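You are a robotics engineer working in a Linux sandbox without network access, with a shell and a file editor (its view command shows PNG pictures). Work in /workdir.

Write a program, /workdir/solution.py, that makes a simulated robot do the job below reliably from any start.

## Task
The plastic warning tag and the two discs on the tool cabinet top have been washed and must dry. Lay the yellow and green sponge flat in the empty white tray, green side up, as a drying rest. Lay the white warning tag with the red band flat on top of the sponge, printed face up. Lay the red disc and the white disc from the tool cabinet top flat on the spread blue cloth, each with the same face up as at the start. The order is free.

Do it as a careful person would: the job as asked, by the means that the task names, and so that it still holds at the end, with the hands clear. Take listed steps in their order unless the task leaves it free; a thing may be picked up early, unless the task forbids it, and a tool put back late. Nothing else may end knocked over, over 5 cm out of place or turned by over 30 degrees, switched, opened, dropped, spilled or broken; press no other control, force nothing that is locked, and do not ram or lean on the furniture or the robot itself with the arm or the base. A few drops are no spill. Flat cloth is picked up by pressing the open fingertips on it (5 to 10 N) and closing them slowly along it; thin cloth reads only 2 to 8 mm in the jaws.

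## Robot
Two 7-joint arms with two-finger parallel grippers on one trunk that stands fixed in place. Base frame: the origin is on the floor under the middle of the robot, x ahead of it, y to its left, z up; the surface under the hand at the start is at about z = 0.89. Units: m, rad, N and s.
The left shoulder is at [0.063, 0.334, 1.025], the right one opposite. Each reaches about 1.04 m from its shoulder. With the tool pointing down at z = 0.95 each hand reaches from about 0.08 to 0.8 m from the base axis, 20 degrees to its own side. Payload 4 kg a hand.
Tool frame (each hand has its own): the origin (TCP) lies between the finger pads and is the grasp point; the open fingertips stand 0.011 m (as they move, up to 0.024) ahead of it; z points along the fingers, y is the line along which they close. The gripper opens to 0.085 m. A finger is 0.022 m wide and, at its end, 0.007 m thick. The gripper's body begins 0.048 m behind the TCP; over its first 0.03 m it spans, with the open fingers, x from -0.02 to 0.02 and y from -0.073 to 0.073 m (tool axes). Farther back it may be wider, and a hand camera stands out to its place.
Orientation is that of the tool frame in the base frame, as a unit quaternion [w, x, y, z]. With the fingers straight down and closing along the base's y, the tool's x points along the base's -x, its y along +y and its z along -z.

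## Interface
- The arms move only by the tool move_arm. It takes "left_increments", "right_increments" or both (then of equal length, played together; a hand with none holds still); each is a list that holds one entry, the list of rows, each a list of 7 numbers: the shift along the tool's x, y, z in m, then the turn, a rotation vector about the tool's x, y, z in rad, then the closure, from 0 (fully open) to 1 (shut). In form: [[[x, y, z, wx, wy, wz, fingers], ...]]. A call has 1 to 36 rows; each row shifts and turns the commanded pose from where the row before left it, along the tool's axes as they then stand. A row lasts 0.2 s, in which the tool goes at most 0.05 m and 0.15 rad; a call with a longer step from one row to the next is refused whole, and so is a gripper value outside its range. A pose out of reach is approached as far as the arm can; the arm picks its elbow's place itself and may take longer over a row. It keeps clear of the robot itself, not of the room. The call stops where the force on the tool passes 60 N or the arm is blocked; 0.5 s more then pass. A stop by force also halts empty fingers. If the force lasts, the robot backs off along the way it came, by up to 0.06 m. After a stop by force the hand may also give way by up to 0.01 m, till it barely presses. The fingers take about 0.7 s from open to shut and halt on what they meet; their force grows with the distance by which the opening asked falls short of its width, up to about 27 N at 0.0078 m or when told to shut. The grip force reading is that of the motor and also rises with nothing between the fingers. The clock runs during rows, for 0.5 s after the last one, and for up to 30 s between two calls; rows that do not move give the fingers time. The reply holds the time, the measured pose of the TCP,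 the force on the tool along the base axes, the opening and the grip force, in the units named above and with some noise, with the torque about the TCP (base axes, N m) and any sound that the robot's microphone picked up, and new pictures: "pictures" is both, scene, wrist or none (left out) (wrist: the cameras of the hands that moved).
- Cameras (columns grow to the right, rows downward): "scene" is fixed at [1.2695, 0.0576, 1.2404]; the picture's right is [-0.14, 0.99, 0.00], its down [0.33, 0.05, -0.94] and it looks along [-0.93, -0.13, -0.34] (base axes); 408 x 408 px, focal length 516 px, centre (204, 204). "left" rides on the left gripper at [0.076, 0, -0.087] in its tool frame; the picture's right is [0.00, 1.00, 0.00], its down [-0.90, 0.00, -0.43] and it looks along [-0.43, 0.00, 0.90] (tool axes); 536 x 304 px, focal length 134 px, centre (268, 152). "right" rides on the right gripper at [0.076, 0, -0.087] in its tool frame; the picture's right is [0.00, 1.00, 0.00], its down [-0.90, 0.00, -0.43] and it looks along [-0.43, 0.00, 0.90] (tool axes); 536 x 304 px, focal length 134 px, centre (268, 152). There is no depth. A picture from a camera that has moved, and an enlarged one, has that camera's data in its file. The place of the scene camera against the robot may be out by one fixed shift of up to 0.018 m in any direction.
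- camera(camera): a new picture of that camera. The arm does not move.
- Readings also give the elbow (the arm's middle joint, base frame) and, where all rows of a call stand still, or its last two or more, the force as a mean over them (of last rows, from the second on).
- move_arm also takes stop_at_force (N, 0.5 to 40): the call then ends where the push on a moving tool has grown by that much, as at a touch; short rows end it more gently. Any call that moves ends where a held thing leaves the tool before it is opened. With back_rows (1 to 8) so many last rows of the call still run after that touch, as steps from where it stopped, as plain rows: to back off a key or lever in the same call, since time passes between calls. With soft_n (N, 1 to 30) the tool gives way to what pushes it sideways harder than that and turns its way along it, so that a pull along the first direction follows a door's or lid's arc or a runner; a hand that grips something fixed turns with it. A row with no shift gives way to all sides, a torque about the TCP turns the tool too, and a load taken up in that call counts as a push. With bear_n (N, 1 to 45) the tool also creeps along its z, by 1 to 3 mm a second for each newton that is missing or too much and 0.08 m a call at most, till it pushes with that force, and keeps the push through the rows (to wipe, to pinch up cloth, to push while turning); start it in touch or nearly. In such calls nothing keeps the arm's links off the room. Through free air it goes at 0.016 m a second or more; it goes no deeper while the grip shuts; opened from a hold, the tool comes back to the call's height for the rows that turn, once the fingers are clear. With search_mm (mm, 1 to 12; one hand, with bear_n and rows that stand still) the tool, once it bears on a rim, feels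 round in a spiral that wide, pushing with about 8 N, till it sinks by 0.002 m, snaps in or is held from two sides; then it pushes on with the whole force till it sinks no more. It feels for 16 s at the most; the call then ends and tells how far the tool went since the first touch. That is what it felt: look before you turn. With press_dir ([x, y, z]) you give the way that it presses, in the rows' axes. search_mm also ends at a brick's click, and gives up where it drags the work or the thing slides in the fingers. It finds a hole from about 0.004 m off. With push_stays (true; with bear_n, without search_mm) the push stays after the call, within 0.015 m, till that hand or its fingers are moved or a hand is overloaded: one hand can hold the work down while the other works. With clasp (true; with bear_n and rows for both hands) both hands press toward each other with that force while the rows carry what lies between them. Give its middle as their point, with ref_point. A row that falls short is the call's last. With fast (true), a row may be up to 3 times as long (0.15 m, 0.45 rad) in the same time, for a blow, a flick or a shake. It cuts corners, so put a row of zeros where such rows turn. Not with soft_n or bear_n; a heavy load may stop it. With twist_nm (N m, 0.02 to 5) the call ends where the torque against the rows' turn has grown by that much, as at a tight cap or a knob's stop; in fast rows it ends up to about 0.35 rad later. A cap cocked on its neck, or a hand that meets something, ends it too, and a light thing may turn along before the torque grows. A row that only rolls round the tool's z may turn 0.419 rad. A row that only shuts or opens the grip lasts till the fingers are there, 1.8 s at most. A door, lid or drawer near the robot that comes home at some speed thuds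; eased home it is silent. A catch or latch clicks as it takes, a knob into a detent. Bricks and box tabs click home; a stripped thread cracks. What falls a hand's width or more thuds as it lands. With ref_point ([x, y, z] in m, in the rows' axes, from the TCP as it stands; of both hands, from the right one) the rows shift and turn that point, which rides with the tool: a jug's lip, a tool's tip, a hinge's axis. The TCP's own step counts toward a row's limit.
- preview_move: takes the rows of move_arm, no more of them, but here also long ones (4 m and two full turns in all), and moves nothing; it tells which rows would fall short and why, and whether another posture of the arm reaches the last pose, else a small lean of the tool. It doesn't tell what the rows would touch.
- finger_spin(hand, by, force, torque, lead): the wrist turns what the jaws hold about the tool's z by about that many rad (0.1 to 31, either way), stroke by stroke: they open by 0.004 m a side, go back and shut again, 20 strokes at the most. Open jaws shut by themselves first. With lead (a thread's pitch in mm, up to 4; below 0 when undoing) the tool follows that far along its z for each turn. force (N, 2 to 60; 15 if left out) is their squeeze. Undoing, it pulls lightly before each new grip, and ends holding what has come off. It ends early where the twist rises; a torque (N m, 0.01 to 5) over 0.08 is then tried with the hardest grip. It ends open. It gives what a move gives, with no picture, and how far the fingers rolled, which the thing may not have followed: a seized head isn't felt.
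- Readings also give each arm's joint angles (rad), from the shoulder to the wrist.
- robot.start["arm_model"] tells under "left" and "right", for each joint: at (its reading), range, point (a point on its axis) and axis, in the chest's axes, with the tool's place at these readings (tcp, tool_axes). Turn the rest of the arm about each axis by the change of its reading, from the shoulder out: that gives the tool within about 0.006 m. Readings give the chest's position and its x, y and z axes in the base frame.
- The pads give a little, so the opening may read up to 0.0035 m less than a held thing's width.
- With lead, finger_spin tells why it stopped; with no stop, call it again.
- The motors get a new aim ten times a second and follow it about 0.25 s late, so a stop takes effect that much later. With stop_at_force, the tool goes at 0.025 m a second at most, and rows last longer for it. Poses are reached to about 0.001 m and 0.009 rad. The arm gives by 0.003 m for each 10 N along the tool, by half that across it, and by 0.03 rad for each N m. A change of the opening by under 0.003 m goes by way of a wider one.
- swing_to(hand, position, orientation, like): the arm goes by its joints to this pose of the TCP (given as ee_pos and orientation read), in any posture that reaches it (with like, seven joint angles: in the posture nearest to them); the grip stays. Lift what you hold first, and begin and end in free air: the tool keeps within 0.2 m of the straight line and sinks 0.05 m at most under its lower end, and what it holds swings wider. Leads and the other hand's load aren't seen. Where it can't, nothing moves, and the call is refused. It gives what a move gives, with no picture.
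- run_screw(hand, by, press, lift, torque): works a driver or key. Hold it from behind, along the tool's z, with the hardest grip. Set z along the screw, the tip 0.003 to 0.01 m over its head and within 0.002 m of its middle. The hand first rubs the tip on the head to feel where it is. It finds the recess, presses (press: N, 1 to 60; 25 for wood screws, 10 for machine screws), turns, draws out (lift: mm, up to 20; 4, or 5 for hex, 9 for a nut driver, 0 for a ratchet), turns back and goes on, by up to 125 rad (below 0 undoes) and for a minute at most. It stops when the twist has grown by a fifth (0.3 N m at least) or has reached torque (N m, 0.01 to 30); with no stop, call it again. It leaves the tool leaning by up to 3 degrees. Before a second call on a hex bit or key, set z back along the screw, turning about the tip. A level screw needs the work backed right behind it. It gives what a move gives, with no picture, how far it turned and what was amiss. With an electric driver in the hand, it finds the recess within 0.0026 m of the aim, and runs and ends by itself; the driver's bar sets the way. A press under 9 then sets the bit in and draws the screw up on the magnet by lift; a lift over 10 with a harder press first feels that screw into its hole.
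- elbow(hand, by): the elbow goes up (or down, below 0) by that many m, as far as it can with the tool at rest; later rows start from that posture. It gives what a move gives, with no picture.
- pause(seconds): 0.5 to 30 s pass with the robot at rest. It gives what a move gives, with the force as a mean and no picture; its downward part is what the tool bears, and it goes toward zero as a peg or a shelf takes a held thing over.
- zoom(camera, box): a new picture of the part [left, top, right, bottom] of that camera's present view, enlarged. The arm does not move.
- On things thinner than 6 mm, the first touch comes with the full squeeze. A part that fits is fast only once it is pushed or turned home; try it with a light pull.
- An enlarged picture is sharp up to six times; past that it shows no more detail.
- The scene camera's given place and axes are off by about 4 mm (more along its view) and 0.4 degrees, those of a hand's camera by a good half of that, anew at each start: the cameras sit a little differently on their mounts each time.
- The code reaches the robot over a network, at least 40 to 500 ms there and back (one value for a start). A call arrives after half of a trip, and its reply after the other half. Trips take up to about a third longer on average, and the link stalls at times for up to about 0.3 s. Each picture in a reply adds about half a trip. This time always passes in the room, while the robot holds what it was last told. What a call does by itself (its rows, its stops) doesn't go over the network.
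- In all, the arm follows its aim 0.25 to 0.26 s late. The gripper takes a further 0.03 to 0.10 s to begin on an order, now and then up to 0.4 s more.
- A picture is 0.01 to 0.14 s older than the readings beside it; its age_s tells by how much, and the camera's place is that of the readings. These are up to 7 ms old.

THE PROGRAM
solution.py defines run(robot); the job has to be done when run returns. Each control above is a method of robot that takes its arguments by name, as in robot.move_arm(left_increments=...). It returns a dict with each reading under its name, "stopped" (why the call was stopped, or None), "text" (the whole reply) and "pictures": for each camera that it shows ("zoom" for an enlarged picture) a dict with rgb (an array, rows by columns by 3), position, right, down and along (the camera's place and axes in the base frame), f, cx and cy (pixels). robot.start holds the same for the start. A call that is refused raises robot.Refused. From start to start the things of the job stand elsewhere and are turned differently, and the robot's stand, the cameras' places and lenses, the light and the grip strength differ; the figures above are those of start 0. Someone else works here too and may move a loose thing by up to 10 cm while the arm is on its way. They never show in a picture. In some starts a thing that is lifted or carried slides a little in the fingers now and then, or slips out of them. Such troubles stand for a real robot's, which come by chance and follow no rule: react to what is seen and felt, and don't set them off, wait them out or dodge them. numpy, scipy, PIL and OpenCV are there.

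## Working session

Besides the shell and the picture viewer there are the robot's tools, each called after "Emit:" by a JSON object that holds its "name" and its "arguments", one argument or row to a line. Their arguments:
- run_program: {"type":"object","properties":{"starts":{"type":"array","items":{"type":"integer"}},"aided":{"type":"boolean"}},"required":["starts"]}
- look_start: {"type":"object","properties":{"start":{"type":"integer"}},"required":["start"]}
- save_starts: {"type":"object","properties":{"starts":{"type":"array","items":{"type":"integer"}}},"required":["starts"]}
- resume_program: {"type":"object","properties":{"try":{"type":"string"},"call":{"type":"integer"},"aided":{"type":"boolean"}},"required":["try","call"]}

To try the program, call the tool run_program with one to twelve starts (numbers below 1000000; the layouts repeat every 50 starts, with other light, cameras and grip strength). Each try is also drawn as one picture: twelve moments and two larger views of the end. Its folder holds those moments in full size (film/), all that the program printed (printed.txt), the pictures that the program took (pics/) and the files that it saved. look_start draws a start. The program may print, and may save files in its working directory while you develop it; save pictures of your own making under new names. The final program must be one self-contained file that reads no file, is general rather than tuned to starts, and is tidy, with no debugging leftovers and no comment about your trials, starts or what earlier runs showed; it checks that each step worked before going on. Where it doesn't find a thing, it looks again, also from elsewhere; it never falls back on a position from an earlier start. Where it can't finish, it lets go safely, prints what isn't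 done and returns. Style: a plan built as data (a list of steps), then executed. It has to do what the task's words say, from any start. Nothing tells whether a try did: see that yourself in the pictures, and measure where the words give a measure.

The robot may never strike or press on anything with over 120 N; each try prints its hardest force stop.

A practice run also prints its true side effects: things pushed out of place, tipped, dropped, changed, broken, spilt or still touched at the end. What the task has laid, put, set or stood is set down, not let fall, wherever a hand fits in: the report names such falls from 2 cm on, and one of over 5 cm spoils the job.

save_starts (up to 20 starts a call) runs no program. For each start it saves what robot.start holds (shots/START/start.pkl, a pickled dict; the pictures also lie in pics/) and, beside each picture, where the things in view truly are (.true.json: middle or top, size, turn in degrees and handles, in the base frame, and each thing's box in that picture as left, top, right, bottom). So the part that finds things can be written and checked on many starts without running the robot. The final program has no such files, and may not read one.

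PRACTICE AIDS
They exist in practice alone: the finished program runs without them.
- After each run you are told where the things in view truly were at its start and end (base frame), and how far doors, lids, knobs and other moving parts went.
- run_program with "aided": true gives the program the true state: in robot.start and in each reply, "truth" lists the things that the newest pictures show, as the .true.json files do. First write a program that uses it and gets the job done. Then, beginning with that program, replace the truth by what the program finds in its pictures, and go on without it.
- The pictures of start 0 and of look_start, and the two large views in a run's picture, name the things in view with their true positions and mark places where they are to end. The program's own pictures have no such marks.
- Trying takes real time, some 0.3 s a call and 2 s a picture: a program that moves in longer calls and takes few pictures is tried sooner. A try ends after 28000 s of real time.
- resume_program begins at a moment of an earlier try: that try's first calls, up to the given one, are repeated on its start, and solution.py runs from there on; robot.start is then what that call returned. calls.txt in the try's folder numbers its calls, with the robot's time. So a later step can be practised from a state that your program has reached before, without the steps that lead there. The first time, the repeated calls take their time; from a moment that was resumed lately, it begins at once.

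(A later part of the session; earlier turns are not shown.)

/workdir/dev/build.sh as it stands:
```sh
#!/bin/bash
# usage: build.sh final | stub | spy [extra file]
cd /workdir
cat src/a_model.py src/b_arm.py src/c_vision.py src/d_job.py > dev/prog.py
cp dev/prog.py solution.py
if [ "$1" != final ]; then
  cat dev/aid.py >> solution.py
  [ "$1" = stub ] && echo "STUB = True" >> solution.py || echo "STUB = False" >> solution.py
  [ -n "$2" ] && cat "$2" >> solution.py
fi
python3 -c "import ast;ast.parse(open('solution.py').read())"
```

```bash
cd /workdir; cat src/d_job.py
```

```text
# ---------------------------------------------------------------- doing the steps

# Poses of the left hand from which the top is surveyed; the right hand takes their mirror images.
OUTLOOKS = [(0.50, 0.15, np.pi / 2), (0.54, 0.22, -np.pi / 2), (0.53, 0.20, 0.7), (0.42, 0.26, 2.3)]
ATTEMPTS = 10
GATE = 0.14         # from this far off, a thing is brought lengthwise over the tray's wall
CLEARANCE = 0.012   # of a carried thing over the tray's wall and over its place
UNDER_TAG = 0.004   # how far the fingertips go below a tag that has nothing under its edges
SLIDE_COST = 3.0


@dataclass(frozen=True)
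class Grasp:
    hand: Hand
    turn: float     # the hand's yaw, counted from the thing's
    lean: float
    shift: float

    def pose(self, thing, grip, closed=False):
        """Where the hand is before or after closing: a thin thing needs the fingertips down all the while."""
        opening = grip.held if closed or grip.lift else grip.wide
        point = thing.world([self.shift, 0, 0]) + grip.lift * UP
        return self.hand.unwound(fingertip_pose(point, thing.yaw + self.turn, self.lean, opening))


class Job:
    def __init__(self, robot):
        self.robot = robot
        self.hands = [Hand(robot, side) for side in ('left', 'right')]
        self.things = {}
        self.missing = set()
        self.misses = []
        self.attempts = Counter()

    def other(self, hand):
        return self.hands[hand is self.hands[0]]

    # -- looking

    def shot(self, hand):
        picture = self.robot.camera(camera=hand.side)['pictures'][hand.side]
        return picture, hand.measured(), float(hand.read('opening'))

    def study(self, shots):
        """Updates the things from these pictures; returns the names of those seen."""
        held = next((hand.load.at(hand.measured()) for hand in self.hands if hand.load), None)
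        return find_things([View(*shot) for shot in shots], self.things, held)

    def look(self, hand):
        return self.study([self.shot(hand)])

    def survey(self):
        """Looks over the cabinet top from above, from one place after another until all is found."""
        shots = []
        for x, y, yaw in OUTLOOKS:
            for hand in self.hands:
                self.travel(hand, hand.unwound([x, hand.sign * y, HIGH, hand.sign * yaw, 0]), FULL_OPENING)
            shots += [self.shot(hand) for hand in self.hands]
            self.missing = set(LOOKS) - self.study(shots)
            if not self.missing and 'bottle' in self.things:
                return

    def stays(self, hand, thing, tolerance):
        """Looks at the thing again and tells whether it still lies where it did."""
        if thing.name not in self.look(hand):
            raise Setback(f'the {thing.name} is not where it was')
        now = self.things[thing.name]
        return now.moved_from(thing) < tolerance + 0.02 * min(now.tilt, thing.tilt)

    def done(self, step):
        if not {step.thing, step.onto} <= set(self.things) - self.missing:
            return False
        thing, target = self.things[step.thing], self.things[step.onto]
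        if thing.tilt > 0.1 or abs(thing.base[2] - target.surface) > 0.008:
            return False
        if step.onto == 'sponge':
            return target.margin(thing.base) > 0.016
        if step.onto == 'tray':
            return target.margin(thing.world(thing.footprint())).min() > 0.004
        others = [other for other in self.things.values() if other.round and other is not thing]
        apart = all(np.linalg.norm(other.base - thing.base) > 0.038 for other in others)
        return apart and target.margin(thing.base) > CLOTH_BORDER

    # -- choosing

    def boxes(self, *ignored):
        return [box for name, thing in self.things.items() if name not in ignored for box in thing.boxes()]

    def tall_boxes(self, ignored):
        """The boxes drawn upward, so that a carried thing goes round the others and cannot fall on them."""
        boxes = np.array(self.boxes(ignored, *['cloth'] * ignored.endswith('disc')))
        boxes[:, 6] += 0.03
        return boxes.tolist()

    def spots(self, step):
        """Where the thing may be laid: places, yaws and a cost for each."""
        target = self.things[step.onto]
        offsets = {'cloth': [(x, y) for x in np.linspace(-0.07, 0.07, 5) for y in np.linspace(-0.07, 0.07, 5)],
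                   'tray': [(x, y) for x in np.linspace(-0.05, 0.05, 5) for y in (-0.007, 0, 0.007)],
                   'sponge': [(x, 0) for x in (-0.005, 0, 0.005)]}[step.onto]
        turns = np.arange(0, 2 * np.pi, np.pi / (24 if step.onto == 'sponge' else 6))
        spots = np.array([(x, y, turn) for x, y in offsets for turn in turns])
        bases = target.base + turned(spots * [1, 1, 0], target.yaw)
        bases[:, 2] = target.surface
        costs = 4 * np.hypot(spots[:, 0], spots[:, 1] * (target.size[0] / target.size[1]) ** 2)
        if step.onto == 'cloth':
            for name, other in self.things.items():
                if name not in (step.thing, 'cloth', 'cabinet'):
                    costs[other.margin(bases) > -0.04] = np.inf
                if name == 'tray':
                    costs += 10 * np.maximum(other.margin(bases) + GATE + 0.04, 0)
        else:
            # The sponge goes crosswise into the tray, which leaves room for the fingers at its sides.
            costs += 4 * np.abs(np.cos(spots[:, 2]) if step.onto == 'tray' else np.sin(spots[:, 2]))
        free = np.isfinite(costs)
        return bases[free], target.yaw + spots[free, 2], costs[free]

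    def best_spot(self, step, hand, load, start):
        """The best way to set the load down, coming from the start pose: its cost, the pose before it and the last one."""
        bases, yaws, costs = self.spots(step)
        if not len(costs):
            return np.inf, None, None
        goals = hand.unwound(load.poses(bases, yaws))
        target, thing = self.things[step.onto], load.at(start)
        stops = hand.above(goals, target.top - target.surface + CLEARANCE)
        boxes = self.boxes(step.thing, 'sponge' if step.onto == 'sponge' else None)
        least = -0.25 if hand.load else 0.0
        costs = (costs + 0.5 * distance(goals, start) + hand.strain(goals, step.grip.wide, boxes, load, least)
                 + 0.5 * hand.strain(hand.above(goals), step.grip.wide, boxes, None, least))
        if step.onto != 'cloth' and self.things['tray'].margin(thing.base) < -0.03:
            ahead = heading(yaws)[0]
            gates = bases + GATE * ahead * np.sign(np.sum((thing.base - bases) * ahead, axis=1, keepdims=True))
            gates[:, 2] = TOP + CARRYING
            gates = hand.unwound(load.poses(gates, yaws))
            crowding = np.minimum(hand.strain(gates, step.grip.held, self.tall_boxes(step.thing), load), 0.5)
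            usable = np.isfinite(hand.strain(gates, step.grip.held, self.boxes(step.thing), load))
            costs += np.where(usable, crowding, 1.0)
            stops = np.where((usable & (distance(gates, start) > 0.03))[:, None], gates, stops)
        best = costs.argmin()
        return costs[best], stops[best], goals[best]

    def awkwardness(self, step, thing, hand, poses):
        """Further cost of closing the fingers at these poses on a thin thing that does not lie on the bare top."""
        cloth = self.things.get('cloth')
        if thing.round and cloth and abs(cloth.margin(thing.base)) < CLOTH_BORDER:
            # Closing along the cloth's edge, both fingers meet the disc at the same height.
            outward = cloth.yaw + np.pi / 2 * np.abs(cloth.local(thing.base)[:2]).argmax()
            return 1.5 * np.abs(np.sin(poses[:, 3] - outward))
        if thing.name == 'tag' and thing.base[2] > TOP + 0.01:
            # The fingers reach below a raised tag and must not catch the sponge or the tray with it.
            return np.minimum(hand.strain(raised(poses, -UNDER_TAG), step.grip.tight, self.boxes('tag')), 2.5)
        return 0.0

    def best_grasp(self, step, thing):
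        """The grasp with most room to spare at both ends of the move, after its cost."""
        grip, boxes = step.grip, self.boxes(step.thing)
        turns = np.arange(0, 2 * np.pi, np.pi / 12 if thing.round else np.pi)
        best, least = None, np.inf
        for hand in self.hands:
            for lean in sorted({sign * lean for lean in grip.leans for sign in (-1, 1)}, key=abs):
                grasps = [Grasp(hand, turn, np.radians(lean), shift) for turn in turns for shift in grip.shifts]
                poses = np.array([grasp.pose(thing, grip) for grasp in grasps])
                closed = np.array([grasp.pose(thing, grip, closed=True) for grasp in grasps])
                costs = (hand.strain(poses, grip.wide, boxes) + 0.5 * hand.strain(hand.above(poses), grip.wide, boxes)
                         + 0.2 * hand.strain(closed, grip.held, boxes) + 0.3 * distance(poses, hand.pose)
                         + 25 * np.abs([grasp.shift for grasp in grasps]) + 0.25 * grip.leans.index(abs(lean)))
                costs += self.awkwardness(step, thing, hand, closed)
                for missed_by, pose, missed in self.misses:
                    if missed.name == thing.name and np.linalg.norm(missed.base - thing.base) < 0.02:
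                        costs += SLIDE_COST / 2 + (missed_by is hand) * (0.5 + (distance(poses, pose) < 0.04))
                for index in np.argsort(costs)[:2]:
                    if costs[index] < least:
                        load = Load.between(thing, closed[index], grip.sag)
                        cost, _, goal = self.best_spot(step, hand, load, closed[index])
                        if cost < np.inf and (cost := cost + costs[index] + 4 * max(abs(goal[4]) - 0.44, 0)) < least:
                            best, least = grasps[index], cost
        return least, best

    def best_slide(self, step, thing):
        """The free shift of the thing that leads to the best grasp, after that grasp's cost.

        A thing that leans on another may only be drawn away from it, or that one would come along.
        """
        others = [other for other in self.things.values() if other.name != thing.name]
        needs = [min(0.006, thing.gap(other)) - 0.001 for other in others]
        props = [other for other in others if other.name in ('tray', 'sponge') and thing.gap(other) < 0]
        best, least = None, np.inf
        if any(prop.margin(thing.base) > 0 for prop in props):
            return least, best
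        for length in (0.03, 0.06, 0.10):
            for way in heading(np.arange(0, 2 * np.pi, np.pi / 6))[0]:
                track = [replace(thing, base=thing.base + gone * way) for gone in np.linspace(0, length + 0.01, 9)]
                if (all(moved.gap(other) > need for moved in track for other, need in zip(others, needs))
                        and all(track[-1].gap(prop) - thing.gap(prop) > 0.9 * length for prop in props)):
                    cost = self.best_grasp(step, lying(replace(thing, base=thing.base + length * way), self.things))[0]
                    if cost < least:
                        best, least = (length + 0.01) * way, cost
            if least < SLIDE_COST:
                break
        return least, best

    # -- moving

    def travel(self, hand, goal, opening=None):
        """Goes to the pose by a free way; with a load, by a low one that passes over nothing if there is one."""
        if distance(hand.pose, goal) < 0.004:
            return
        load, width = hand.load, max(hand.opening, opening or 0)
        boxes = self.boxes(load and load.name) + [self.other(hand).box()]
        choices = [(boxes, TOP + 0.075 if load else HIGH)]
        if load:
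            tall = [box for box in self.tall_boxes(load.name)
                    if hand.ease(np.array([hand.pose, goal]), width, [box], load)[:, -1].min() > 0]
            choices.insert(0, (boxes + tall * int(load.at(goal).base[2] < TOP + 2 * CARRYING), TOP))
        for boxes, highest in choices:
            chain = hand.route(hand.pose, goal, width, boxes, load, highest)
            if chain is not None:
                return hand.follow(chain, SLOW if load else FAST, opening)
        raise Setback(f'no free way for the {hand.side} hand')

    def park(self, hand, watched):
        """Takes the hand out of the other one's way, with the watched thing in its camera's view."""
        place = np.array([0.39, hand.sign * 0.39, HIGH])
        yaw = np.arctan2(*(watched.base - place)[1::-1]) - hand.sign * 1.4
        self.travel(hand, hand.unwound([*place, yaw, 0]))

    def feel_down(self, hand, expected, force, beyond=0.007):
        """Goes down till the hand is borne; returns how far above the expected pose, or None if it never is."""
        for _ in range(3):
            if not hand.move(np.r_[hand.pose[:2], expected[2] - beyond, hand.pose[3:]], FEELING, stop_at_force=force):
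                return None
            early = hand.measured()[2] - expected[2]
            if early < 0.004:
                break
        return early

    def approach(self, step):
        """Brings the open fingers just over the thing, following it if it has been moved.

        Returns the grasp, or None if the thing turns out to lie where it should.
        """
        grip = step.grip
        for _ in range(6):
            thing = self.things[step.thing]
            cost, grasp = self.best_grasp(step, thing)
            if cost > SLIDE_COST + 1:
                cost_after, shift = self.best_slide(step, thing)
                if cost_after + SLIDE_COST < cost and self.slide(step, shift):
                    continue
            if grasp is None:
                break
            hand = grasp.hand
            self.park(self.other(hand), self.things[step.onto])
            self.travel(hand, hand.above(grasp.pose(thing, grip)), grip.wide)
            stayed = self.stays(hand, thing, 0.015)
            if self.done(step):
                return None
            if not stayed:
                continue
            thing = self.things[step.thing]
            low = hand.above(grasp.pose(thing, grip), thing.size[2] - grip.lift + 0.010)
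            if hand.move(low, GUARDED, stop_at_force=5):
                self.misses.append((hand, low, thing))
            elif self.stays(hand, thing, 0.008):
                return grasp
            hand.move(hand.above(hand.pose, 0.04), SLOW)
        raise Setback(f'no good grasp on the {step.thing}')

    def slide(self, step, shift):
        """Presses two fingertips on the thing's top and drags it along; tells whether a hand could try that."""
        thing = self.things[step.thing]
        opening = 0.008 if thing.round else 0.026
        yaws, leans = (grid.ravel() for grid in np.meshgrid(np.arange(0, 2 * np.pi, np.pi / 12),
                                                            np.radians([0, 12, -12, 20, -20, 28, -28])))
        lower_end = np.where(np.abs(thing.slope) > 0.22, -np.sign(thing.slope) * thing.size[:2] / 4, 0)
        point = thing.world([*lower_end, thing.size[2]]) + 0.1 * thing.size[1] * shift / np.linalg.norm(shift)
        shift, boxes, options = np.r_[shift, 0, 0], self.boxes(thing.name), []
        for hand in self.hands:
            poses = hand.unwound(fingertip_pose(point, yaws, leans, opening))
            costs = np.abs(leans) + 0.3 * distance(poses, hand.pose) + sum(
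                hand.strain(stage, opening, boxes) for stage in (poses, poses + shift, hand.above(poses)))
            options.append((costs.min(), hand, poses[costs.argmin()]))
        cost, hand, pose = min(options, key=lambda option: option[0])
        if np.isinf(cost):
            return False
        self.park(self.other(hand), self.things[step.onto])
        self.travel(hand, hand.above(pose), opening)
        if self.stays(hand, thing, 0.008):
            hand.move(raised(pose, 0.008), GUARDED, stop_at_force=4)
            if self.feel_down(hand, pose, 2) is not None:
                hand.move(raised(hand.pose, -0.002), FEELING)
                hand.move(hand.pose + shift, GUARDED, stop_at_force=12)
            hand.move(hand.above(hand.pose), SLOW)
            self.stays(hand, thing, np.inf)
        return True

    def pick(self, step, grasp):
        hand, grip, thing = grasp.hand, step.grip, self.things[step.thing]
        goal, closed = grasp.pose(thing, grip), grasp.pose(thing, grip, closed=True)
        self.misses.append((hand, goal, thing))
        hand.settle()
        hand.move(np.r_[goal[:2], hand.pose[2], goal[3:]], GUARDED)
        if grip.lift:
            borne = hand.move(goal, GUARDED, stop_at_force=3)
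        else:
            borne = self.feel_down(hand, goal, 2, UNDER_TAG if thing.base[2] > TOP + 0.01 else 0.007) is not None
        if hand.measured()[2] > goal[2] + 0.008:
            raise Setback(f'the fingers met something beside the {thing.name}')
        # The fingertips swing forward as they close, so the hand draws back by as much.
        drawn_back = hand.pose + closed - goal
        if thing.round and thing.gap(self.things['cloth']) < 0:
            # It does so first and a little more where the fingertips would gather up the cloth.
            drawn_back = raised(drawn_back, 0.001)
            hand.move(drawn_back, FEELING)
        elif borne and not grip.lift:
            drawn_back = raised(drawn_back, -0.0015)
            hand.move(raised(hand.pose, -0.0015), FEELING)
        hand.play(np.linspace(hand.pose, drawn_back, 4)[1:], grip.tight)
        hand.rest()
        if not hand.holds(grip):
            raise Setback(f'the fingers closed without the {thing.name}')
        hand.load = Load.between(thing, hand.measured(), grip.sag)
        hand.move(hand.above(hand.pose, CARRYING + grip.sag), GUARDED)
        if not hand.holds(grip):
            raise Setback(f'the {thing.name} was not lifted')
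        self.misses.pop()

    def carry(self, step, hand):
        """Brings the load over its place, following that if it has been moved; returns the pose to set it down."""
        for turn in range(7):
            cost, stop, goal = self.best_spot(step, hand, hand.load, hand.pose)
            if np.isinf(cost):
                raise Setback(f'no place within reach on the {step.onto}')
            if turn and distance(stop, hand.pose) < 0.008 and distance(stop, goal) < 0.06:
                return goal
            self.travel(hand, stop)
            if turn == 0 and step.onto == 'sponge':
                self.look(self.other(hand))
            if step.thing in self.look(hand):
                hand.load = Load.between(self.things[step.thing], hand.measured())
            hand.rest()
            if not hand.holds(step.grip):
                raise Setback(f'the {step.thing} slipped out')
        raise Setback(f'the {step.onto} did not stay in place')

    def put(self, step, hand, goal):
        hand.move(np.r_[goal[:2], hand.pose[2], goal[3:]], GUARDED)
        hand.move(raised(goal, 0.008), GUARDED, stop_at_force=4)
        early = self.feel_down(hand, goal, 1.5)
        if early is None or early > 0.012:
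            raise Setback(f'the {step.onto} was not felt where it should be')
        self.things[step.thing] = lying(hand.load.at(hand.measured()), self.things)
        # Opening fingers that still press would drag the thing and what is under it.
        hand.move(raised(hand.pose, 0.0015), FEELING)
        self.let_go(hand, hand.pose[2] + HOVER)
        if step.thing not in self.look(hand) or not self.done(step):
            raise Setback(f'the {step.thing} does not lie as it should')

    def let_go(self, hand, height):
        hand.load = None
        hand.rest(min(hand.opening + 0.024, FULL_OPENING))
        hand.move(hand.above(hand.pose, height - hand.pose[2]), SLOW)

    def recover(self):
        """Sets down whatever is still held and lifts the hands off."""
        height = TOP + 0.10 if self.things else HIGH
        for hand in self.hands:
            hand.settle()
            if hand.load:
                self.things.pop(hand.load.name, None)
                if hand.read('gripper_force') > 1.5:
                    hand.move(raised(hand.pose, -0.08), FEELING, stop_at_force=2)
            if hand.load or hand.pose[2] < height - 0.01:
                self.let_go(hand, max(height, hand.pose[2]))
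        for hand in self.hands:
            if hand.flipped():
                hand.unflip()

    # -- the plan

    def next_step(self, plan):
        """The first open step whose target is ready; one that keeps failing lets the others go first."""
        unfinished = [step for step in plan if not self.done(step)]
        ready = [step for step in unfinished
                 if self.attempts[step] < ATTEMPTS and all(step.onto != other.thing for other in unfinished)]
        return min(ready, key=lambda step: self.attempts[step] // 3, default=None)

    def do(self, step):
        self.attempts[step] += 1
        if lost := self.missing & {step.thing, step.onto}:
            self.attempts[step] += 1
            raise Setback('not found: ' + ', '.join(sorted(lost)))
        if grasp := self.approach(step):
            self.pick(step, grasp)
            self.put(step, grasp.hand, self.carry(step, grasp.hand))

    def execute(self, plan):
        """Works through the plan, again after each setback, until a survey shows nothing left to do."""
        for _ in range(ATTEMPTS * len(plan) + 3):
            try:
                self.recover()
                self.survey()
                if not self.next_step(plan):
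                    break
                while step := self.next_step(plan):
                    self.do(step)
            except (Setback, self.robot.Refused) as setback:
                print('setback:', setback)
        for step in plan:
            print('done:' if self.done(step) else 'NOT done:', step.words)


def run(robot):
    Job(robot).execute(PLAN)
```

```bash
cd /workdir; cat src/c_vision.py
```

```text
# ---------------------------------------------------------------- seeing

@dataclass(frozen=True)
class Patch:
    """A part of a thing's upper face that stands out from its surroundings in one colour."""
    colour: str
    size: tuple
    high: float             # height of the face
    low: float              # height down to which the sides have the same colour
    shift: float = 0.0      # of its middle, along the thing
    round: bool = False
    slack: float = 0.001    # by how much the true outline may differ

    @cached_property
    def outline(self):
        """Points along the edge, leaving out the corners, and their outward normals."""
        half = np.array([*self.size, 0]) / 2
        if self.round:
            normals = heading(np.arange(0, 2 * np.pi, np.pi / 14))[0]
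            points = normals * half
        else:
            points, normals = [], []
            for normal, along in zip(*heading(np.arange(4) * np.pi / 2)):
                reach = np.abs(along) @ half
                count = max(3, round(40 * reach / half.sum()))
                points += [normal * half + gone * along for gone in np.linspace(-1, 1, count) * (reach - 0.008)]
                normals += [normal] * count
        return np.array(points) + [self.shift, 0, self.high], np.array(normals)

    def kernel(self, yaw, cell):
        """Weights that give the patch's mean less that of a band around it, on a level grid."""
        band = 3 * cell
        count = int((np.hypot(*self.size) / 2 + self.shift + band) / cell) + 1
        local = turned(level_grid(np.arange(-count, count + 1) * cell, np.arange(-count, count + 1) * cell, 0), -yaw)
        offsets = np.abs(local[..., :2] - [self.shift, 0])
        beyond = (np.linalg.norm(offsets, axis=-1) - self.size[0] / 2 if self.round
                  else (offsets - np.array(self.size) / 2).max(-1))
        inside, around = (-2 * band < beyond) & (beyond < 0), (0 <= beyond) & (beyond < band)
        return np.float32(inside / inside.sum() - around / around.sum())


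# In the order of looking: the tray first, for what lies in it, and the tag before the sponge that it may cover.
LOOKS = {
    'cabinet': [Patch('dark', (0.698, 0.481), 0.01, 0.01, slack=0.003)],
    'tray': [Patch('light', (0.26, 0.14), 0.03, 0.03, slack=0.003)],
    'tag': [Patch('red', (0.023, 0.061), 0.0015, 0.0015, shift=0.011),
            Patch('light', (0.111, 0.061), 0.0015, 0.0015),
            Patch('dark', (0.017, 0.017), 0.0015, 0.0015, shift=0.038, round=True)],
    'sponge': [Patch('green', (0.094, 0.064), 0.032, 0.025, slack=0.002)],
    'red disc': [Patch('red', (0.04, 0.04), 0.005, 0.001, round=True)],
    'white disc': [Patch('light', (0.04, 0.04), 0.005, 0.005, round=True)],
    'cloth': [Patch('blue', (0.26, 0.26), 0.003, 0.003, slack=0.008)],
}
EDGE_CONTRAST = 0.2
LEAST_SHOWN, WELL_SHOWN = 0.35, 0.6
LEAST_SUPPORT, SURE_SUPPORT = 0.6, 0.85
# The support that a thing needs where it is not expected: plain shapes are easily mimicked.
CONVINCING = {'cabinet': 0.6, 'tray': 0.78, 'tag': 0.65, 'sponge': 0.85, 'red disc': 0.88, 'white disc': 0.88,
              'cloth': 0.75}
# How far a fit may move x, y, z, the yaw and the two slopes.
LEVEL = (0.05, 0.05, 1e-5, 0.5, 1e-5, 1e-5)
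LOOSE = (0.05, 0.05, 0.02, 0.5, 0.5, 0.5)
GRIPPED = (0.02, 0.02, 1e-5, 1e-5, 1e-5, 1e-5)
NEAR, FAR_ERROR = 0.25, 0.02    # from farther off than that, a place may be out by this much


def ring(length, width, z):
    return heading(np.arange(8) * np.pi / 4)[0] * [length / 2, width / 2, 0] + z * UP


BOTTLE_LOOKS = [
    ('green', np.vstack([ring(0.078, 0.048, 0.075), ring(0.078, 0.048, 0.095), ring(0.03, 0.026, 0.14)])),
    ('orange', np.vstack([ring(0.026, 0.026, 0.17), ring(0.004, 0.008, 0.175) + [0.038, 0, 0]])),
    ('light', np.array([(x, y, 0.222) for x in (-0.028, 0.0, 0.028) for y in (-0.009, 0.009)])),
    ('orange', ring(0.004, 0.01, 0.217) + [0.053, 0, 0]),
]


def level_grid(xs, ys, z):
    return np.stack(np.broadcast_arrays(xs[:, None], ys, z), -1)


def finger_hulls(opening):
    """Corner points, in the tool's axes, of the parts of the gripper that its own camera sees."""
    tip, half = tip_ahead(opening), opening / 2
    pad = [(0.012, half - 0.001, tip + 0.001), (0.012, half + 0.009, tip + 0.001),
           (0.012, half - 0.001, tip - 0.04), (0.012, half + 0.014, tip - 0.04)]
    links = [(0.015, half - 0.001, tip - 0.04), (0.015, half + 0.03, tip - 0.043),
             (0.02, 0.005, -0.062), (0.02, 0.075, -0.07)]
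    palm = [(0.03, 0.0, -0.09), (0.03, 0.05, -0.09), (0.016, 0.0, -0.046), (0.016, 0.03, -0.046)]
    return [np.array([(front * x, side * y, z) for x, y, z in part for front in (-1, 1)])
            for part in (pad, links, palm) for side in (-1, 1)]


class View:
    """A hand camera's picture as colour maps, in which a thing of that colour reads about 1."""

    def __init__(self, picture, pose, opening):
        self.position = np.asarray(picture['position'], float)
        self.axes = np.array([picture['right'], picture['down'], picture['along']], float)
        self.focal, self.centre = picture['f'], np.array([picture['cx'], picture['cy']]) - 0.5
        rgb = cv2.GaussianBlur(np.float32(picture['rgb']) / 255, (0, 0), 0.7)
        self.free = np.ones(rgb.shape[:2], np.float32)
        for hull in finger_hulls(opening):
            self.hide(pose[:3] + hull @ tool_axes(pose).T)
        shown = rgb[self.free > 0]
        grey = shown[(np.ptp(shown, axis=1) < 0.3 * shown.max(1)) & (shown.max(1) < 0.95)].mean(0)
        red, green, blue = np.moveaxis(rgb * grey.mean() / grey, -1, 0)
        darkest, white = np.percentile(shown.min(1), [10, 99.5])
        light = (np.minimum(red, np.minimum(green, blue)) - darkest) / (white - darkest)
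        self.maps = {
            'light': light / 0.7,
            'dark': 1 - light / 0.35,
            'red': (red - green - np.abs(green - blue)) / (0.35 * white),
            'green': (green - np.maximum(red, blue)) / (0.12 * white),
            'blue': (blue - np.maximum(red, green)) / (0.25 * white),
            'orange': np.minimum(red - green, green - blue) / (0.2 * white),
        }

    def pixels(self, points):
        seen = (points - self.position) @ self.axes.T
        return self.centre + self.focal * seen[..., :2] / np.maximum(seen[..., 2:], 1e-3)

    def hide(self, points):
        cv2.fillConvexPoly(self.free, cv2.convexHull(np.int32(np.round(self.pixels(points)))), 0)

    def hide_behind(self, thing, margin):
        corners = np.array([(x, y, z) for x in (-1, 1) for y in (-1, 1) for z in (-1, 1)])
        for part in thing.parts():
            points = thing.world(part[:3] + corners * (part[3:] + margin))
            if np.all((points - self.position) @ self.axes[2] > 0.01):
                self.hide(points)

    def read(self, colour, pixels):
        """Values of a colour map at these pixels, and whether each of them is in plain view."""
        spots = np.float32(np.clip(pixels, -9, 9999)).reshape(len(pixels), -1, 2)
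        values, free = (cv2.remap(np.float32(image), spots, None, cv2.INTER_LINEAR).reshape(pixels.shape[:-1])
                        for image in (self.maps[colour], self.free))
        return values, free > 0.99

    def steep(self, points):
        """Whether the points are seen from high enough above to be measured."""
        rays = self.position - points
        return rays[..., 2] > 0.4 * np.linalg.norm(rays, axis=-1)


def edges(view, thing, patch, reach):
    """Looks for the patch's edge across its outline, as far as reach.

    Returns the outline's points in view, their normals in the picture, how many pixels farther
    out the edge lies, the contrast there, and the pixels by which an edge may be off.
    """
    points, normals = patch.outline
    facing = np.sum((view.position - thing.world(points)) * (normals @ thing.axes.T), axis=1) > 0
    points = points - np.outer(facing, (patch.high - patch.low) * UP)
    pixels = view.pixels(thing.world(points))
    outward, tangent = (view.pixels(thing.world(points + 1e-3 * way)) - pixels
                        for way in (normals, np.cross(UP, normals)))
    tangent /= np.linalg.norm(tangent, axis=1, keepdims=True) + 1e-9
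    outward -= np.sum(outward * tangent, axis=1, keepdims=True) * tangent
    scale = np.linalg.norm(outward, axis=1) + 1e-9
    outward /= scale[:, None]
    scale *= 1e3
    spread = np.linspace(-1, 1, 21)
    steps = np.maximum(2.5, (reach + patch.slack) * scale)[:, None] * spread
    (inner, inner_free), (outer, outer_free) = (
        view.read(patch.colour, pixels[:, None] + (steps + side)[..., None] * outward[:, None]) for side in (-1.5, 1.5))
    free = inner_free & outer_free
    drop = np.where(free, inner - outer, 0)
    best = np.argmax(drop * np.exp(-spread ** 2), axis=1)[:, None]
    contrast, peak = np.take_along_axis(drop, best, 1), np.take_along_axis(steps, best, 1)
    weights = np.maximum(drop - 0.6 * contrast, 0) * (np.abs(steps - peak) < 2.5) + 1e-9 * (steps == peak)
    offsets = np.sum(weights * steps, axis=1) / weights.sum(1)
    shown = free[:, 7:14].all(1) & view.steep(thing.world(points))
    return points[shown], outward[shown], offsets[shown], contrast[shown, 0], 1 + patch.slack * scale[shown]


def fit(views, thing, freedom, grounded=False):
    """Moves the thing until its outlines lie on the pictures' edges; grounded keeps its lower end on the top."""
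    def posed(values):
        return Thing(thing.name, values[:3], values[3], tuple(values[4:]))

    start = np.array([*thing.base, thing.yaw, *thing.slope])
    values, stiffness = start.copy(), np.diag(1 / np.array(freedom))
    for reach in (0.014, 0.01, 0.007, 0.005, 0.003, 0.003):
        now, nudged = posed(values), [posed(values + nudge) for nudge in 1e-4 * np.eye(6)]
        rows, wanted = [stiffness], [stiffness @ (start - values)]
        if grounded:
            foot = min(now.footprint(), key=lambda point: now.world(point)[2])
            rows.append([[(other.world(foot) - now.world(foot))[2] * 1e4 / 3e-4 for other in nudged]])
            wanted.append([(TOP + TRAY_FLOOR / 2 - now.world(foot)[2]) / 3e-4])
        for view in views:
            for patch in LOOKS[thing.name]:
                points, normals, offsets, contrasts, slack = edges(view, now, patch, reach)
                moves = np.array([view.pixels(other.world(points)) for other in nudged]) - view.pixels(now.world(points))
                weights = np.clip(contrasts / EDGE_CONTRAST - 0.5, 0, 1) / np.hypot(slack, offsets * 0.003 / reach)
                rows.append(np.sum(moves * normals, axis=2).T * 1e4 * weights[:, None])
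                wanted.append(offsets * weights)
        values += np.linalg.lstsq(np.vstack(rows), np.concatenate(wanted), rcond=None)[0]
    return posed(values)


def support(views, thing):
    """The share of the thing's outline that is in view, and the share of that which lies on an edge.

    The cameras do not quite agree, so each picture may shift by a pixel or two.
    """
    patches, hits = LOOKS[thing.name], []
    for view in views:
        found = [edges(view, thing, patch, 0.003 if len(views) == 1 else 0.008) for patch in patches]
        _, normals, offsets, contrasts, _ = map(np.concatenate, zip(*found))
        normals = normals * (contrasts > EDGE_CONTRAST)[:, None]
        shift = np.clip(np.linalg.solve(normals.T @ normals + np.eye(2), offsets @ normals), -2, 2) * (len(views) > 1)
        hits.append([(np.abs(offsets - normals @ shift) < slack) & (contrasts > EDGE_CONTRAST)
                     for _, normals, offsets, contrasts, slack in found])
    hits = [np.concatenate(each) for each in zip(*hits)]
    shares = [each.mean() if len(each) else 0.0 for each in hits]
    return len(hits[0]) / len(patches[0].outline[0]), (shares[0] + np.mean(shares)) / 2


def sightings(views, name, level, cabinet):
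    """Rough places where the pictures, laid on a level plane, look most like the thing."""
    cell = 0.004 if SIZES[name][0] < 0.2 else 0.007
    corners = np.array([[0.2, -0.5], [1.0, 0.5]]) if name == 'cabinet' or not cabinet else cabinet.world(cabinet.footprint())
    low, high = corners.min(0) - 0.03, corners.max(0) + 0.03
    grid = level_grid(np.arange(low[0], high[0], cell), np.arange(low[1], high[1], cell), level + LOOKS[name][0].high)
    plans = {}
    for colour in {patch.colour for patch in LOOKS[name]}:
        total, weight = 0, 1e-6
        for view in views:
            values, free = view.read(colour, view.pixels(grid))
            sharpness = (free & view.steep(grid)) / np.sum((grid - view.position) ** 2, axis=-1)
            total, weight = total + np.clip(values, 0, 1) * sharpness, weight + sharpness
        plans[colour] = np.float32(total / weight)
    period = {'tag': 2 * np.pi, 'cloth': np.pi / 2}.get(name, np.pi)
    yaws = [0.0] if name.endswith('disc') else np.arange(0, period, np.pi / (60 if name == 'cabinet' else 18))
    scores = np.array([sum(cv2.filter2D(plans[patch.colour], -1, patch.kernel(yaw, cell), borderType=cv2.BORDER_CONSTANT)
                           for patch in LOOKS[name]) for yaw in yaws])
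    best = scores.max(0)
    for _ in range(4):
        spot = np.unravel_index(best.argmax(), best.shape)
        if best[spot] < 0.1:
            return
        yield Thing(name, np.array([*grid[spot][:2], level]), yaws[scores[:, spot[0], spot[1]].argmax()])
        best[np.linalg.norm(grid - grid[spot], axis=-1) < 0.03] = 0


def find_bottle(views):
    """The spray bottle, by its green body, orange collar and nozzle and white head, if two views show it."""
    def matches(looks, bases, yaw):
        scores = np.zeros((len(views), len(bases)))
        for score, view in zip(scores, views):
            for colour, points in looks:
                values, free = view.read(colour, view.pixels(bases[:, None] + turned(points, yaw)))
                score += np.mean(np.where(free, np.clip(values, 0, 1), 0.2), axis=1) / len(looks)
        return scores

    axis = [(colour, points[:8].mean(0, keepdims=True)) for colour, points in BOTTLE_LOOKS[:3]]
    bases = level_grid(np.arange(0.2, 1.0, 0.006), np.arange(-0.5, 0.5, 0.006), TOP).reshape(-1, 3)
    rough = bases[matches(axis, bases, 0.0).sum(0).argmax()]
    bases = rough + level_grid(np.arange(-0.03, 0.03, 0.002), np.arange(-0.03, 0.03, 0.002), 0.0).reshape(-1, 3)
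    yaws = np.arange(0, 2 * np.pi, np.pi / 24)
    scores = np.array([matches(BOTTLE_LOOKS, bases, yaw) for yaw in yaws])
    turn, spot = np.unravel_index(scores.sum(1).argmax(), (len(yaws), len(bases)))
    second, best = np.sort(scores[turn, :, spot])[-2:]
    return Thing('bottle', bases[spot], yaws[turn]) if best > 0.6 and second > 0.3 else None


def lying(thing, known):
    """The thing laid level on whatever is under its middle."""
    bearers = {'tag': ('cloth', 'tray', 'sponge'), 'tray': (), 'cloth': (), 'cabinet': ()}.get(thing.name, ('cloth', 'tray'))
    height = max([TOP] + [known[name].surface for name in bearers if name in known and known[name].margin(thing.base) > 0])
    return Thing(thing.name, np.array([*thing.base[:2], height]), thing.yaw)


def through_wall(thing, known):
    """Whether the tag or sponge, lying low, would be partly in the tray and partly outside."""
    if thing.name not in ('tag', 'sponge') or 'tray' not in known or thing.base[2] > TOP + 0.006:
        return False
    margins = known['tray'].margin(thing.world(thing.footprint()))
    return margins.min() < -0.002 and margins.max() > WALL + 0.002


def propped_fits(views, guess, known):
    """Fits for a thing that lies aslant: a disc on the cloth's edge, the tag or sponge on something raised."""
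    if guess.round:
        if 'cloth' in known and abs(known['cloth'].margin(guess.base)) < CLOTH_BORDER:
            yield fit(views, guess, LOOSE)
    elif guess.name in ('tag', 'sponge'):
        props = [other for name, other in known.items() if name not in (guess.name, 'cloth', 'bottle')]
        for slope in dict.fromkeys([guess.slope, (0.4, 0), (-0.4, 0), (0, 0)]):
            # The sponge's outline tells its tilt badly, but it cannot lie aslant without an end down.
            grounded = guess.name == 'sponge' and np.hypot(*slope) > 0.1
            thing = fit(views, replace(guess, slope=slope), LOOSE, grounded)
            if (thing.tilt < (0.9 if grounded or guess.name == 'tag' else 0.2) and -0.005 < thing.base[2] - TOP < 0.045
                    and any(thing.gap(other) < 0.005 for other in props)):
                yield thing


def locate(views, guess, known):
    """Support and pose of the best fit near the guess: lying level or, if that fits badly, propped up."""
    def rated(thing, doubt=0.0):
        shown, share = support(views, thing)
        expected = thing.name in known and thing.moved_from(known[thing.name]) < FAR_ERROR
        believed = shown > LEAST_SHOWN if expected else shown > WELL_SHOWN and share > CONVINCING[thing.name]
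        return believed * (share - doubt - 0.2 * through_wall(thing, known)), thing

    fits = [rated(fit(views, lying(fit(views, guess, LEVEL), known), LEVEL))]
    if fits[0][0] < SURE_SUPPORT:
        for thing in propped_fits(views, guess, known):
            fits += [rated(fit(views, lying(thing, known), LEVEL)), rated(thing, 0.1)]
    return max(fits, key=lambda rating: rating[0])


def search(views, name, known):
    """The thing as the views show it, or None. It is looked for where it last was, then all over the top."""
    def guesses():
        if name in known:
            yield known[name]
        for rise in {'tag': (0.0, 0.035, 0.018), 'sponge': (0.0, 0.018)}.get(name, (0.0,)):
            yield from sightings(views, name, TOP + rise, known.get('cabinet'))

    def possible(thing):
        on_top = 'cabinet' not in known or known['cabinet'].margin(thing.base) > 0
        return name == 'cabinet' or on_top and ('bottle' not in known or thing.gap(known['bottle']) > -0.015)

    best, most = None, LEAST_SUPPORT
    for guess in guesses():
        share, thing = locate(views, guess, known)
        if share > most and possible(thing):
            best, most = thing, share + 0.05
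        if most > SURE_SUPPORT:
            break
    return best


def sponge_under(tag, found, known):
    """A tag that lies level at the sponge's height has the sponge under it, whether that was found or is hidden."""
    if tag.tilt > 0.1 or abs(tag.base[2] - TOP - TRAY_FLOOR - SIZES['sponge'][2]) > 0.008:
        return found
    for sponge in (found, known.get('sponge')):
        if sponge and sponge.tilt < 0.1 and sponge.gap(tag) < 0 and (sponge is found or sponge.margin(tag.base) > 0):
            return sponge
    return lying(Thing('sponge', tag.base, tag.yaw), known)


def find_things(views, known, held=None):
    """Brings the known things up to date and returns the names of those that the views show.

    One view only follows known things; several show the whole top.
    """
    def note(thing):
        seen.add(thing.name)
        before = known.get(thing.name)
        near = min(np.linalg.norm(view.position - thing.base) for view in views) < NEAR
        if near or not before or thing.moved_from(before) > FAR_ERROR:
            if before and thing.name == 'tray':
                known.update({name: other.riding(before, thing) for name, other in known.items()
                              if name in ('tag', 'sponge') and before.margin(other.base) > 0})
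            known[thing.name] = thing

    def hide(thing, margin=0.002):
        for view in views:
            view.hide_behind(thing, margin)

    seen, whole = set(), len(views) > 1
    if whole and (bottle := find_bottle(views)):
        note(bottle)
    if 'bottle' in known:
        hide(known['bottle'], 0.012)
    if held:
        found = fit(views, held, GRIPPED)
        shown, share = support(views, found)
        if shown > LEAST_SHOWN and share > LEAST_SUPPORT:
            held = found
            seen.add(held.name)
        hide(held)
    for name in LOOKS:
        if held and name == held.name:
            known[name] = held
        elif whole or name in known and name != 'cabinet' and support(views, known[name])[0] > LEAST_SHOWN:
            found = search(views, name, known)
            if name == 'sponge' and 'tag' in seen and not held:
                found = sponge_under(known['tag'], found, known)
            if found:
                note(found)
                if name in ('tag', 'sponge'):
                    hide(found)
        if name == 'sponge' and 'tray' in known:
            hide(known['tray'])
    return seen
```

```bash
cd /workdir; dev/build.sh final; wc -l solution.py; awk 'length>120 {print FILENAME": "FNR": "length}' solution.py; grep -n -i "truth\|pickle\|open(" solution.py; cat dev/drops_tag.py; cat dev/aid.py
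```

```text
1274 solution.py
solution.py: 662: 121
solution.py: 691: 125
solution.py: 704: 121
solution.py: 738: 125
solution.py: 739: 123
solution.py: 979: 123

# ---- development only: lets things go at awkward places to exercise the recovery
RANGES = {'red disc': [(-.014, -.004)], 'white disc': [(-.022, -.008)], 'sponge': [], 'tag': [(-.024, -.004)]}
DROPS = {}
_play = Hand.play
def play(self, poses, opening=None, **options):
    job = self.robot.job
    if not DROPS:
        rng = np.random.default_rng(int(abs(self.robot.start['left_ee_pos'][0]) * 1e4 + abs(self.robot.start['right_ee_pos'][1]) * 1e6))
        DROPS.update({n: [rng.uniform(*r) for r in rs] for n, rs in RANGES.items()})
    if self.load and DROPS[self.load.name] and not options and len(poses) > 3:
        area = job.things['cloth' if self.load.name.endswith('disc') else 'tray']; want = DROPS[self.load.name][0]
        m = lambda p: area.margin(self.load.at(p).base)
        last = self.pose
        if m(last) < want:
            for k, p in enumerate(poses):
                if m(p) > want:
                    cut = last + (p - last) * (want - m(last)) / (m(p) - m(last))
                    DROPS[self.load.name].pop(0)
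                    _play(self, [*poses[:k], cut, cut, cut], opening)
                    _play(self, [cut] * 3, min(self.opening + .024, FULL_OPENING))
                    raise Setback(f'FORCED DROP of the {self.load.name} at margin {want:.3f}')
                last = p
    return _play(self, poses, opening, **options)
Hand.play = play


# ======== development appendix (never part of the final file) ========
import pickle, time
np.set_printoptions(precision=3, suppress=True, linewidth=200)
NAMES = {'stock tray': 'tray', 'microfibre cloth': 'cloth', 'sponge': 'sponge', 'warning tag': 'tag', 'red disc': 'red disc', 'white disc': 'white disc', 'spray bottle': 'bottle'}
def true_things(truth):
    out = {}
    for t in truth or []:
        n = NAMES.get(t['name'])
        if not n: continue
        c = np.array(t['centre'], float); slope = (0., 0.)
        if 'corners' in t:
            k = np.array(t['corners'])[:, :2]; e = [k[1] - k[0] + k[2] - k[3], k[2] - k[1] + k[3] - k[0]]
            e = max(e, key=np.linalg.norm); yaw = np.arctan2(e[1], e[0])
            c[2] = c[2] - 0.016 if n == 'sponge' else TOP
        else:
            yaw = np.radians(t['yaw']) + {'tag': np.pi / 2, 'bottle': np.pi}.get(n, 0); slope = (np.radians(t.get('tilt', 0)), 0.)
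            c[2] = np.mean(t['foot_top_z']) - SIZES[n][2] / 2
            if n.endswith('disc'): yaw = 0.
        out[n] = Thing(n, c, yaw, slope)
    return out
class Spy:
    def __init__(s, robot):
        s.r = robot; s.start = robot.start; s.Refused = robot.Refused; s.truth = {}; s.n = 0; s.log = open('log.txt', 'w'); s.shots = []; s.job = None
    def say(s, *a): print(*a, file=s.log); s.log.flush()
    def __getattr__(s, name):
        def call(**kw):
            rep = getattr(s.r, name)(**kw); s.n += 1
            if rep.get('pictures'): s.truth.update(true_things(rep.get('truth')))
            if name == 'move_arm':
                import inspect
                who = [f.function for f in inspect.stack()[1:7] if f.function not in ('play', 'move', 'follow', 'rest', 'do', 'execute', 'run')][:2]
                for h in s.job.hands:
                    if h.side + '_increments' in kw:
                        old = h.reply; h.reply = rep; m = h.measured(); roll = h.measured_axes()[2, 1]
                        el = h.read('elbow') - h.joints(m)[0]
                        s.say(f"{s.n:3d} t={rep['t']:5.1f} {'<'.join(who):18s} {h.side[0]} n={len(kw[h.side + '_increments'][0]):2d}", m, 'e', ((m - h.pose) * 1e3).round(0).astype(int), f'roll {roll*1e3:.0f} F', np.array(rep.get(h.side + '_mean force', rep[h.side + '_force'])).round(1), 'w', rep[h.side + '_opening'], 'g', rep[h.side + '_gripper_force'], 'el', (el * 1e3).round(0).astype(int), 'q7 %.2f' % h.read('joint angles')[6], (rep['stopped'] or '')[:60], 'SHORT' if 'out of reach' in rep['text'] else '')
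                        h.reply = old
            return rep
        return call
_study = Job.study
def study(self, shots):
    spy = self.robot
    held = [h.load.at(h.measured()) for h in self.hands if h.load]
    spy.shots.append(dict(n=spy.n, shots=[({k: (cv2.imencode('.png', v)[1] if k == 'rgb' else v) for k, v in p.items()}, q, o) for p, q, o in shots], hands=[(h.side, h.measured(), float(h.read('opening'))) for h in self.hands], truth={k: (v.base, v.yaw, v.slope) for k, v in spy.truth.items()}, known={k: (v.base, v.yaw, v.slope) for k, v in self.things.items()}, held=[(v.name, v.base, v.yaw, v.slope) for v in held]))
    t0 = time.process_time(); seen = _study(self, shots); s = ''
    for n in sorted(seen):
        a = self.things[n]
        if n in spy.truth:
            b = spy.truth[n]; e = np.degrees(wrap(a.yaw - b.yaw, {'cloth': np.pi / 2, 'tag': 2 * np.pi, 'bottle': 2 * np.pi}.get(n, np.pi))) * (not a.round)
            s += f" {n[:3]}{((a.base - b.base) * 1e3).round(0).astype(int)}{e:.0f}" + (f"/{np.degrees(a.slope).round()}t{np.degrees(b.tilt):.0f}" if max(a.tilt, b.tilt) > .02 else '')
        else: s += f" {n[:3]}{a.base}{np.degrees(a.yaw):.0f}" + (f"/{np.degrees(a.slope).round()}" if a.tilt > .02 else '')
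    spy.say(f'{spy.n:3d} look#{len(spy.shots) - 1} x{len(shots)} {time.process_time() - t0:.1f}s', s)
    return seen
Job.study = study
_print = print
def print(*a, **k):
    _print(*a, **k)
    if 'file' not in k and SPY: SPY[0].say('>>>', *a)
SPY = []
def run(robot):
    spy = Spy(robot); SPY.append(spy); job = spy.job = Job(spy)
    try:
        job.execute(globals().get('DEV_PLAN', PLAN))
    finally:
        pickle.dump(spy.shots, open('shots.pkl', 'wb'))
```

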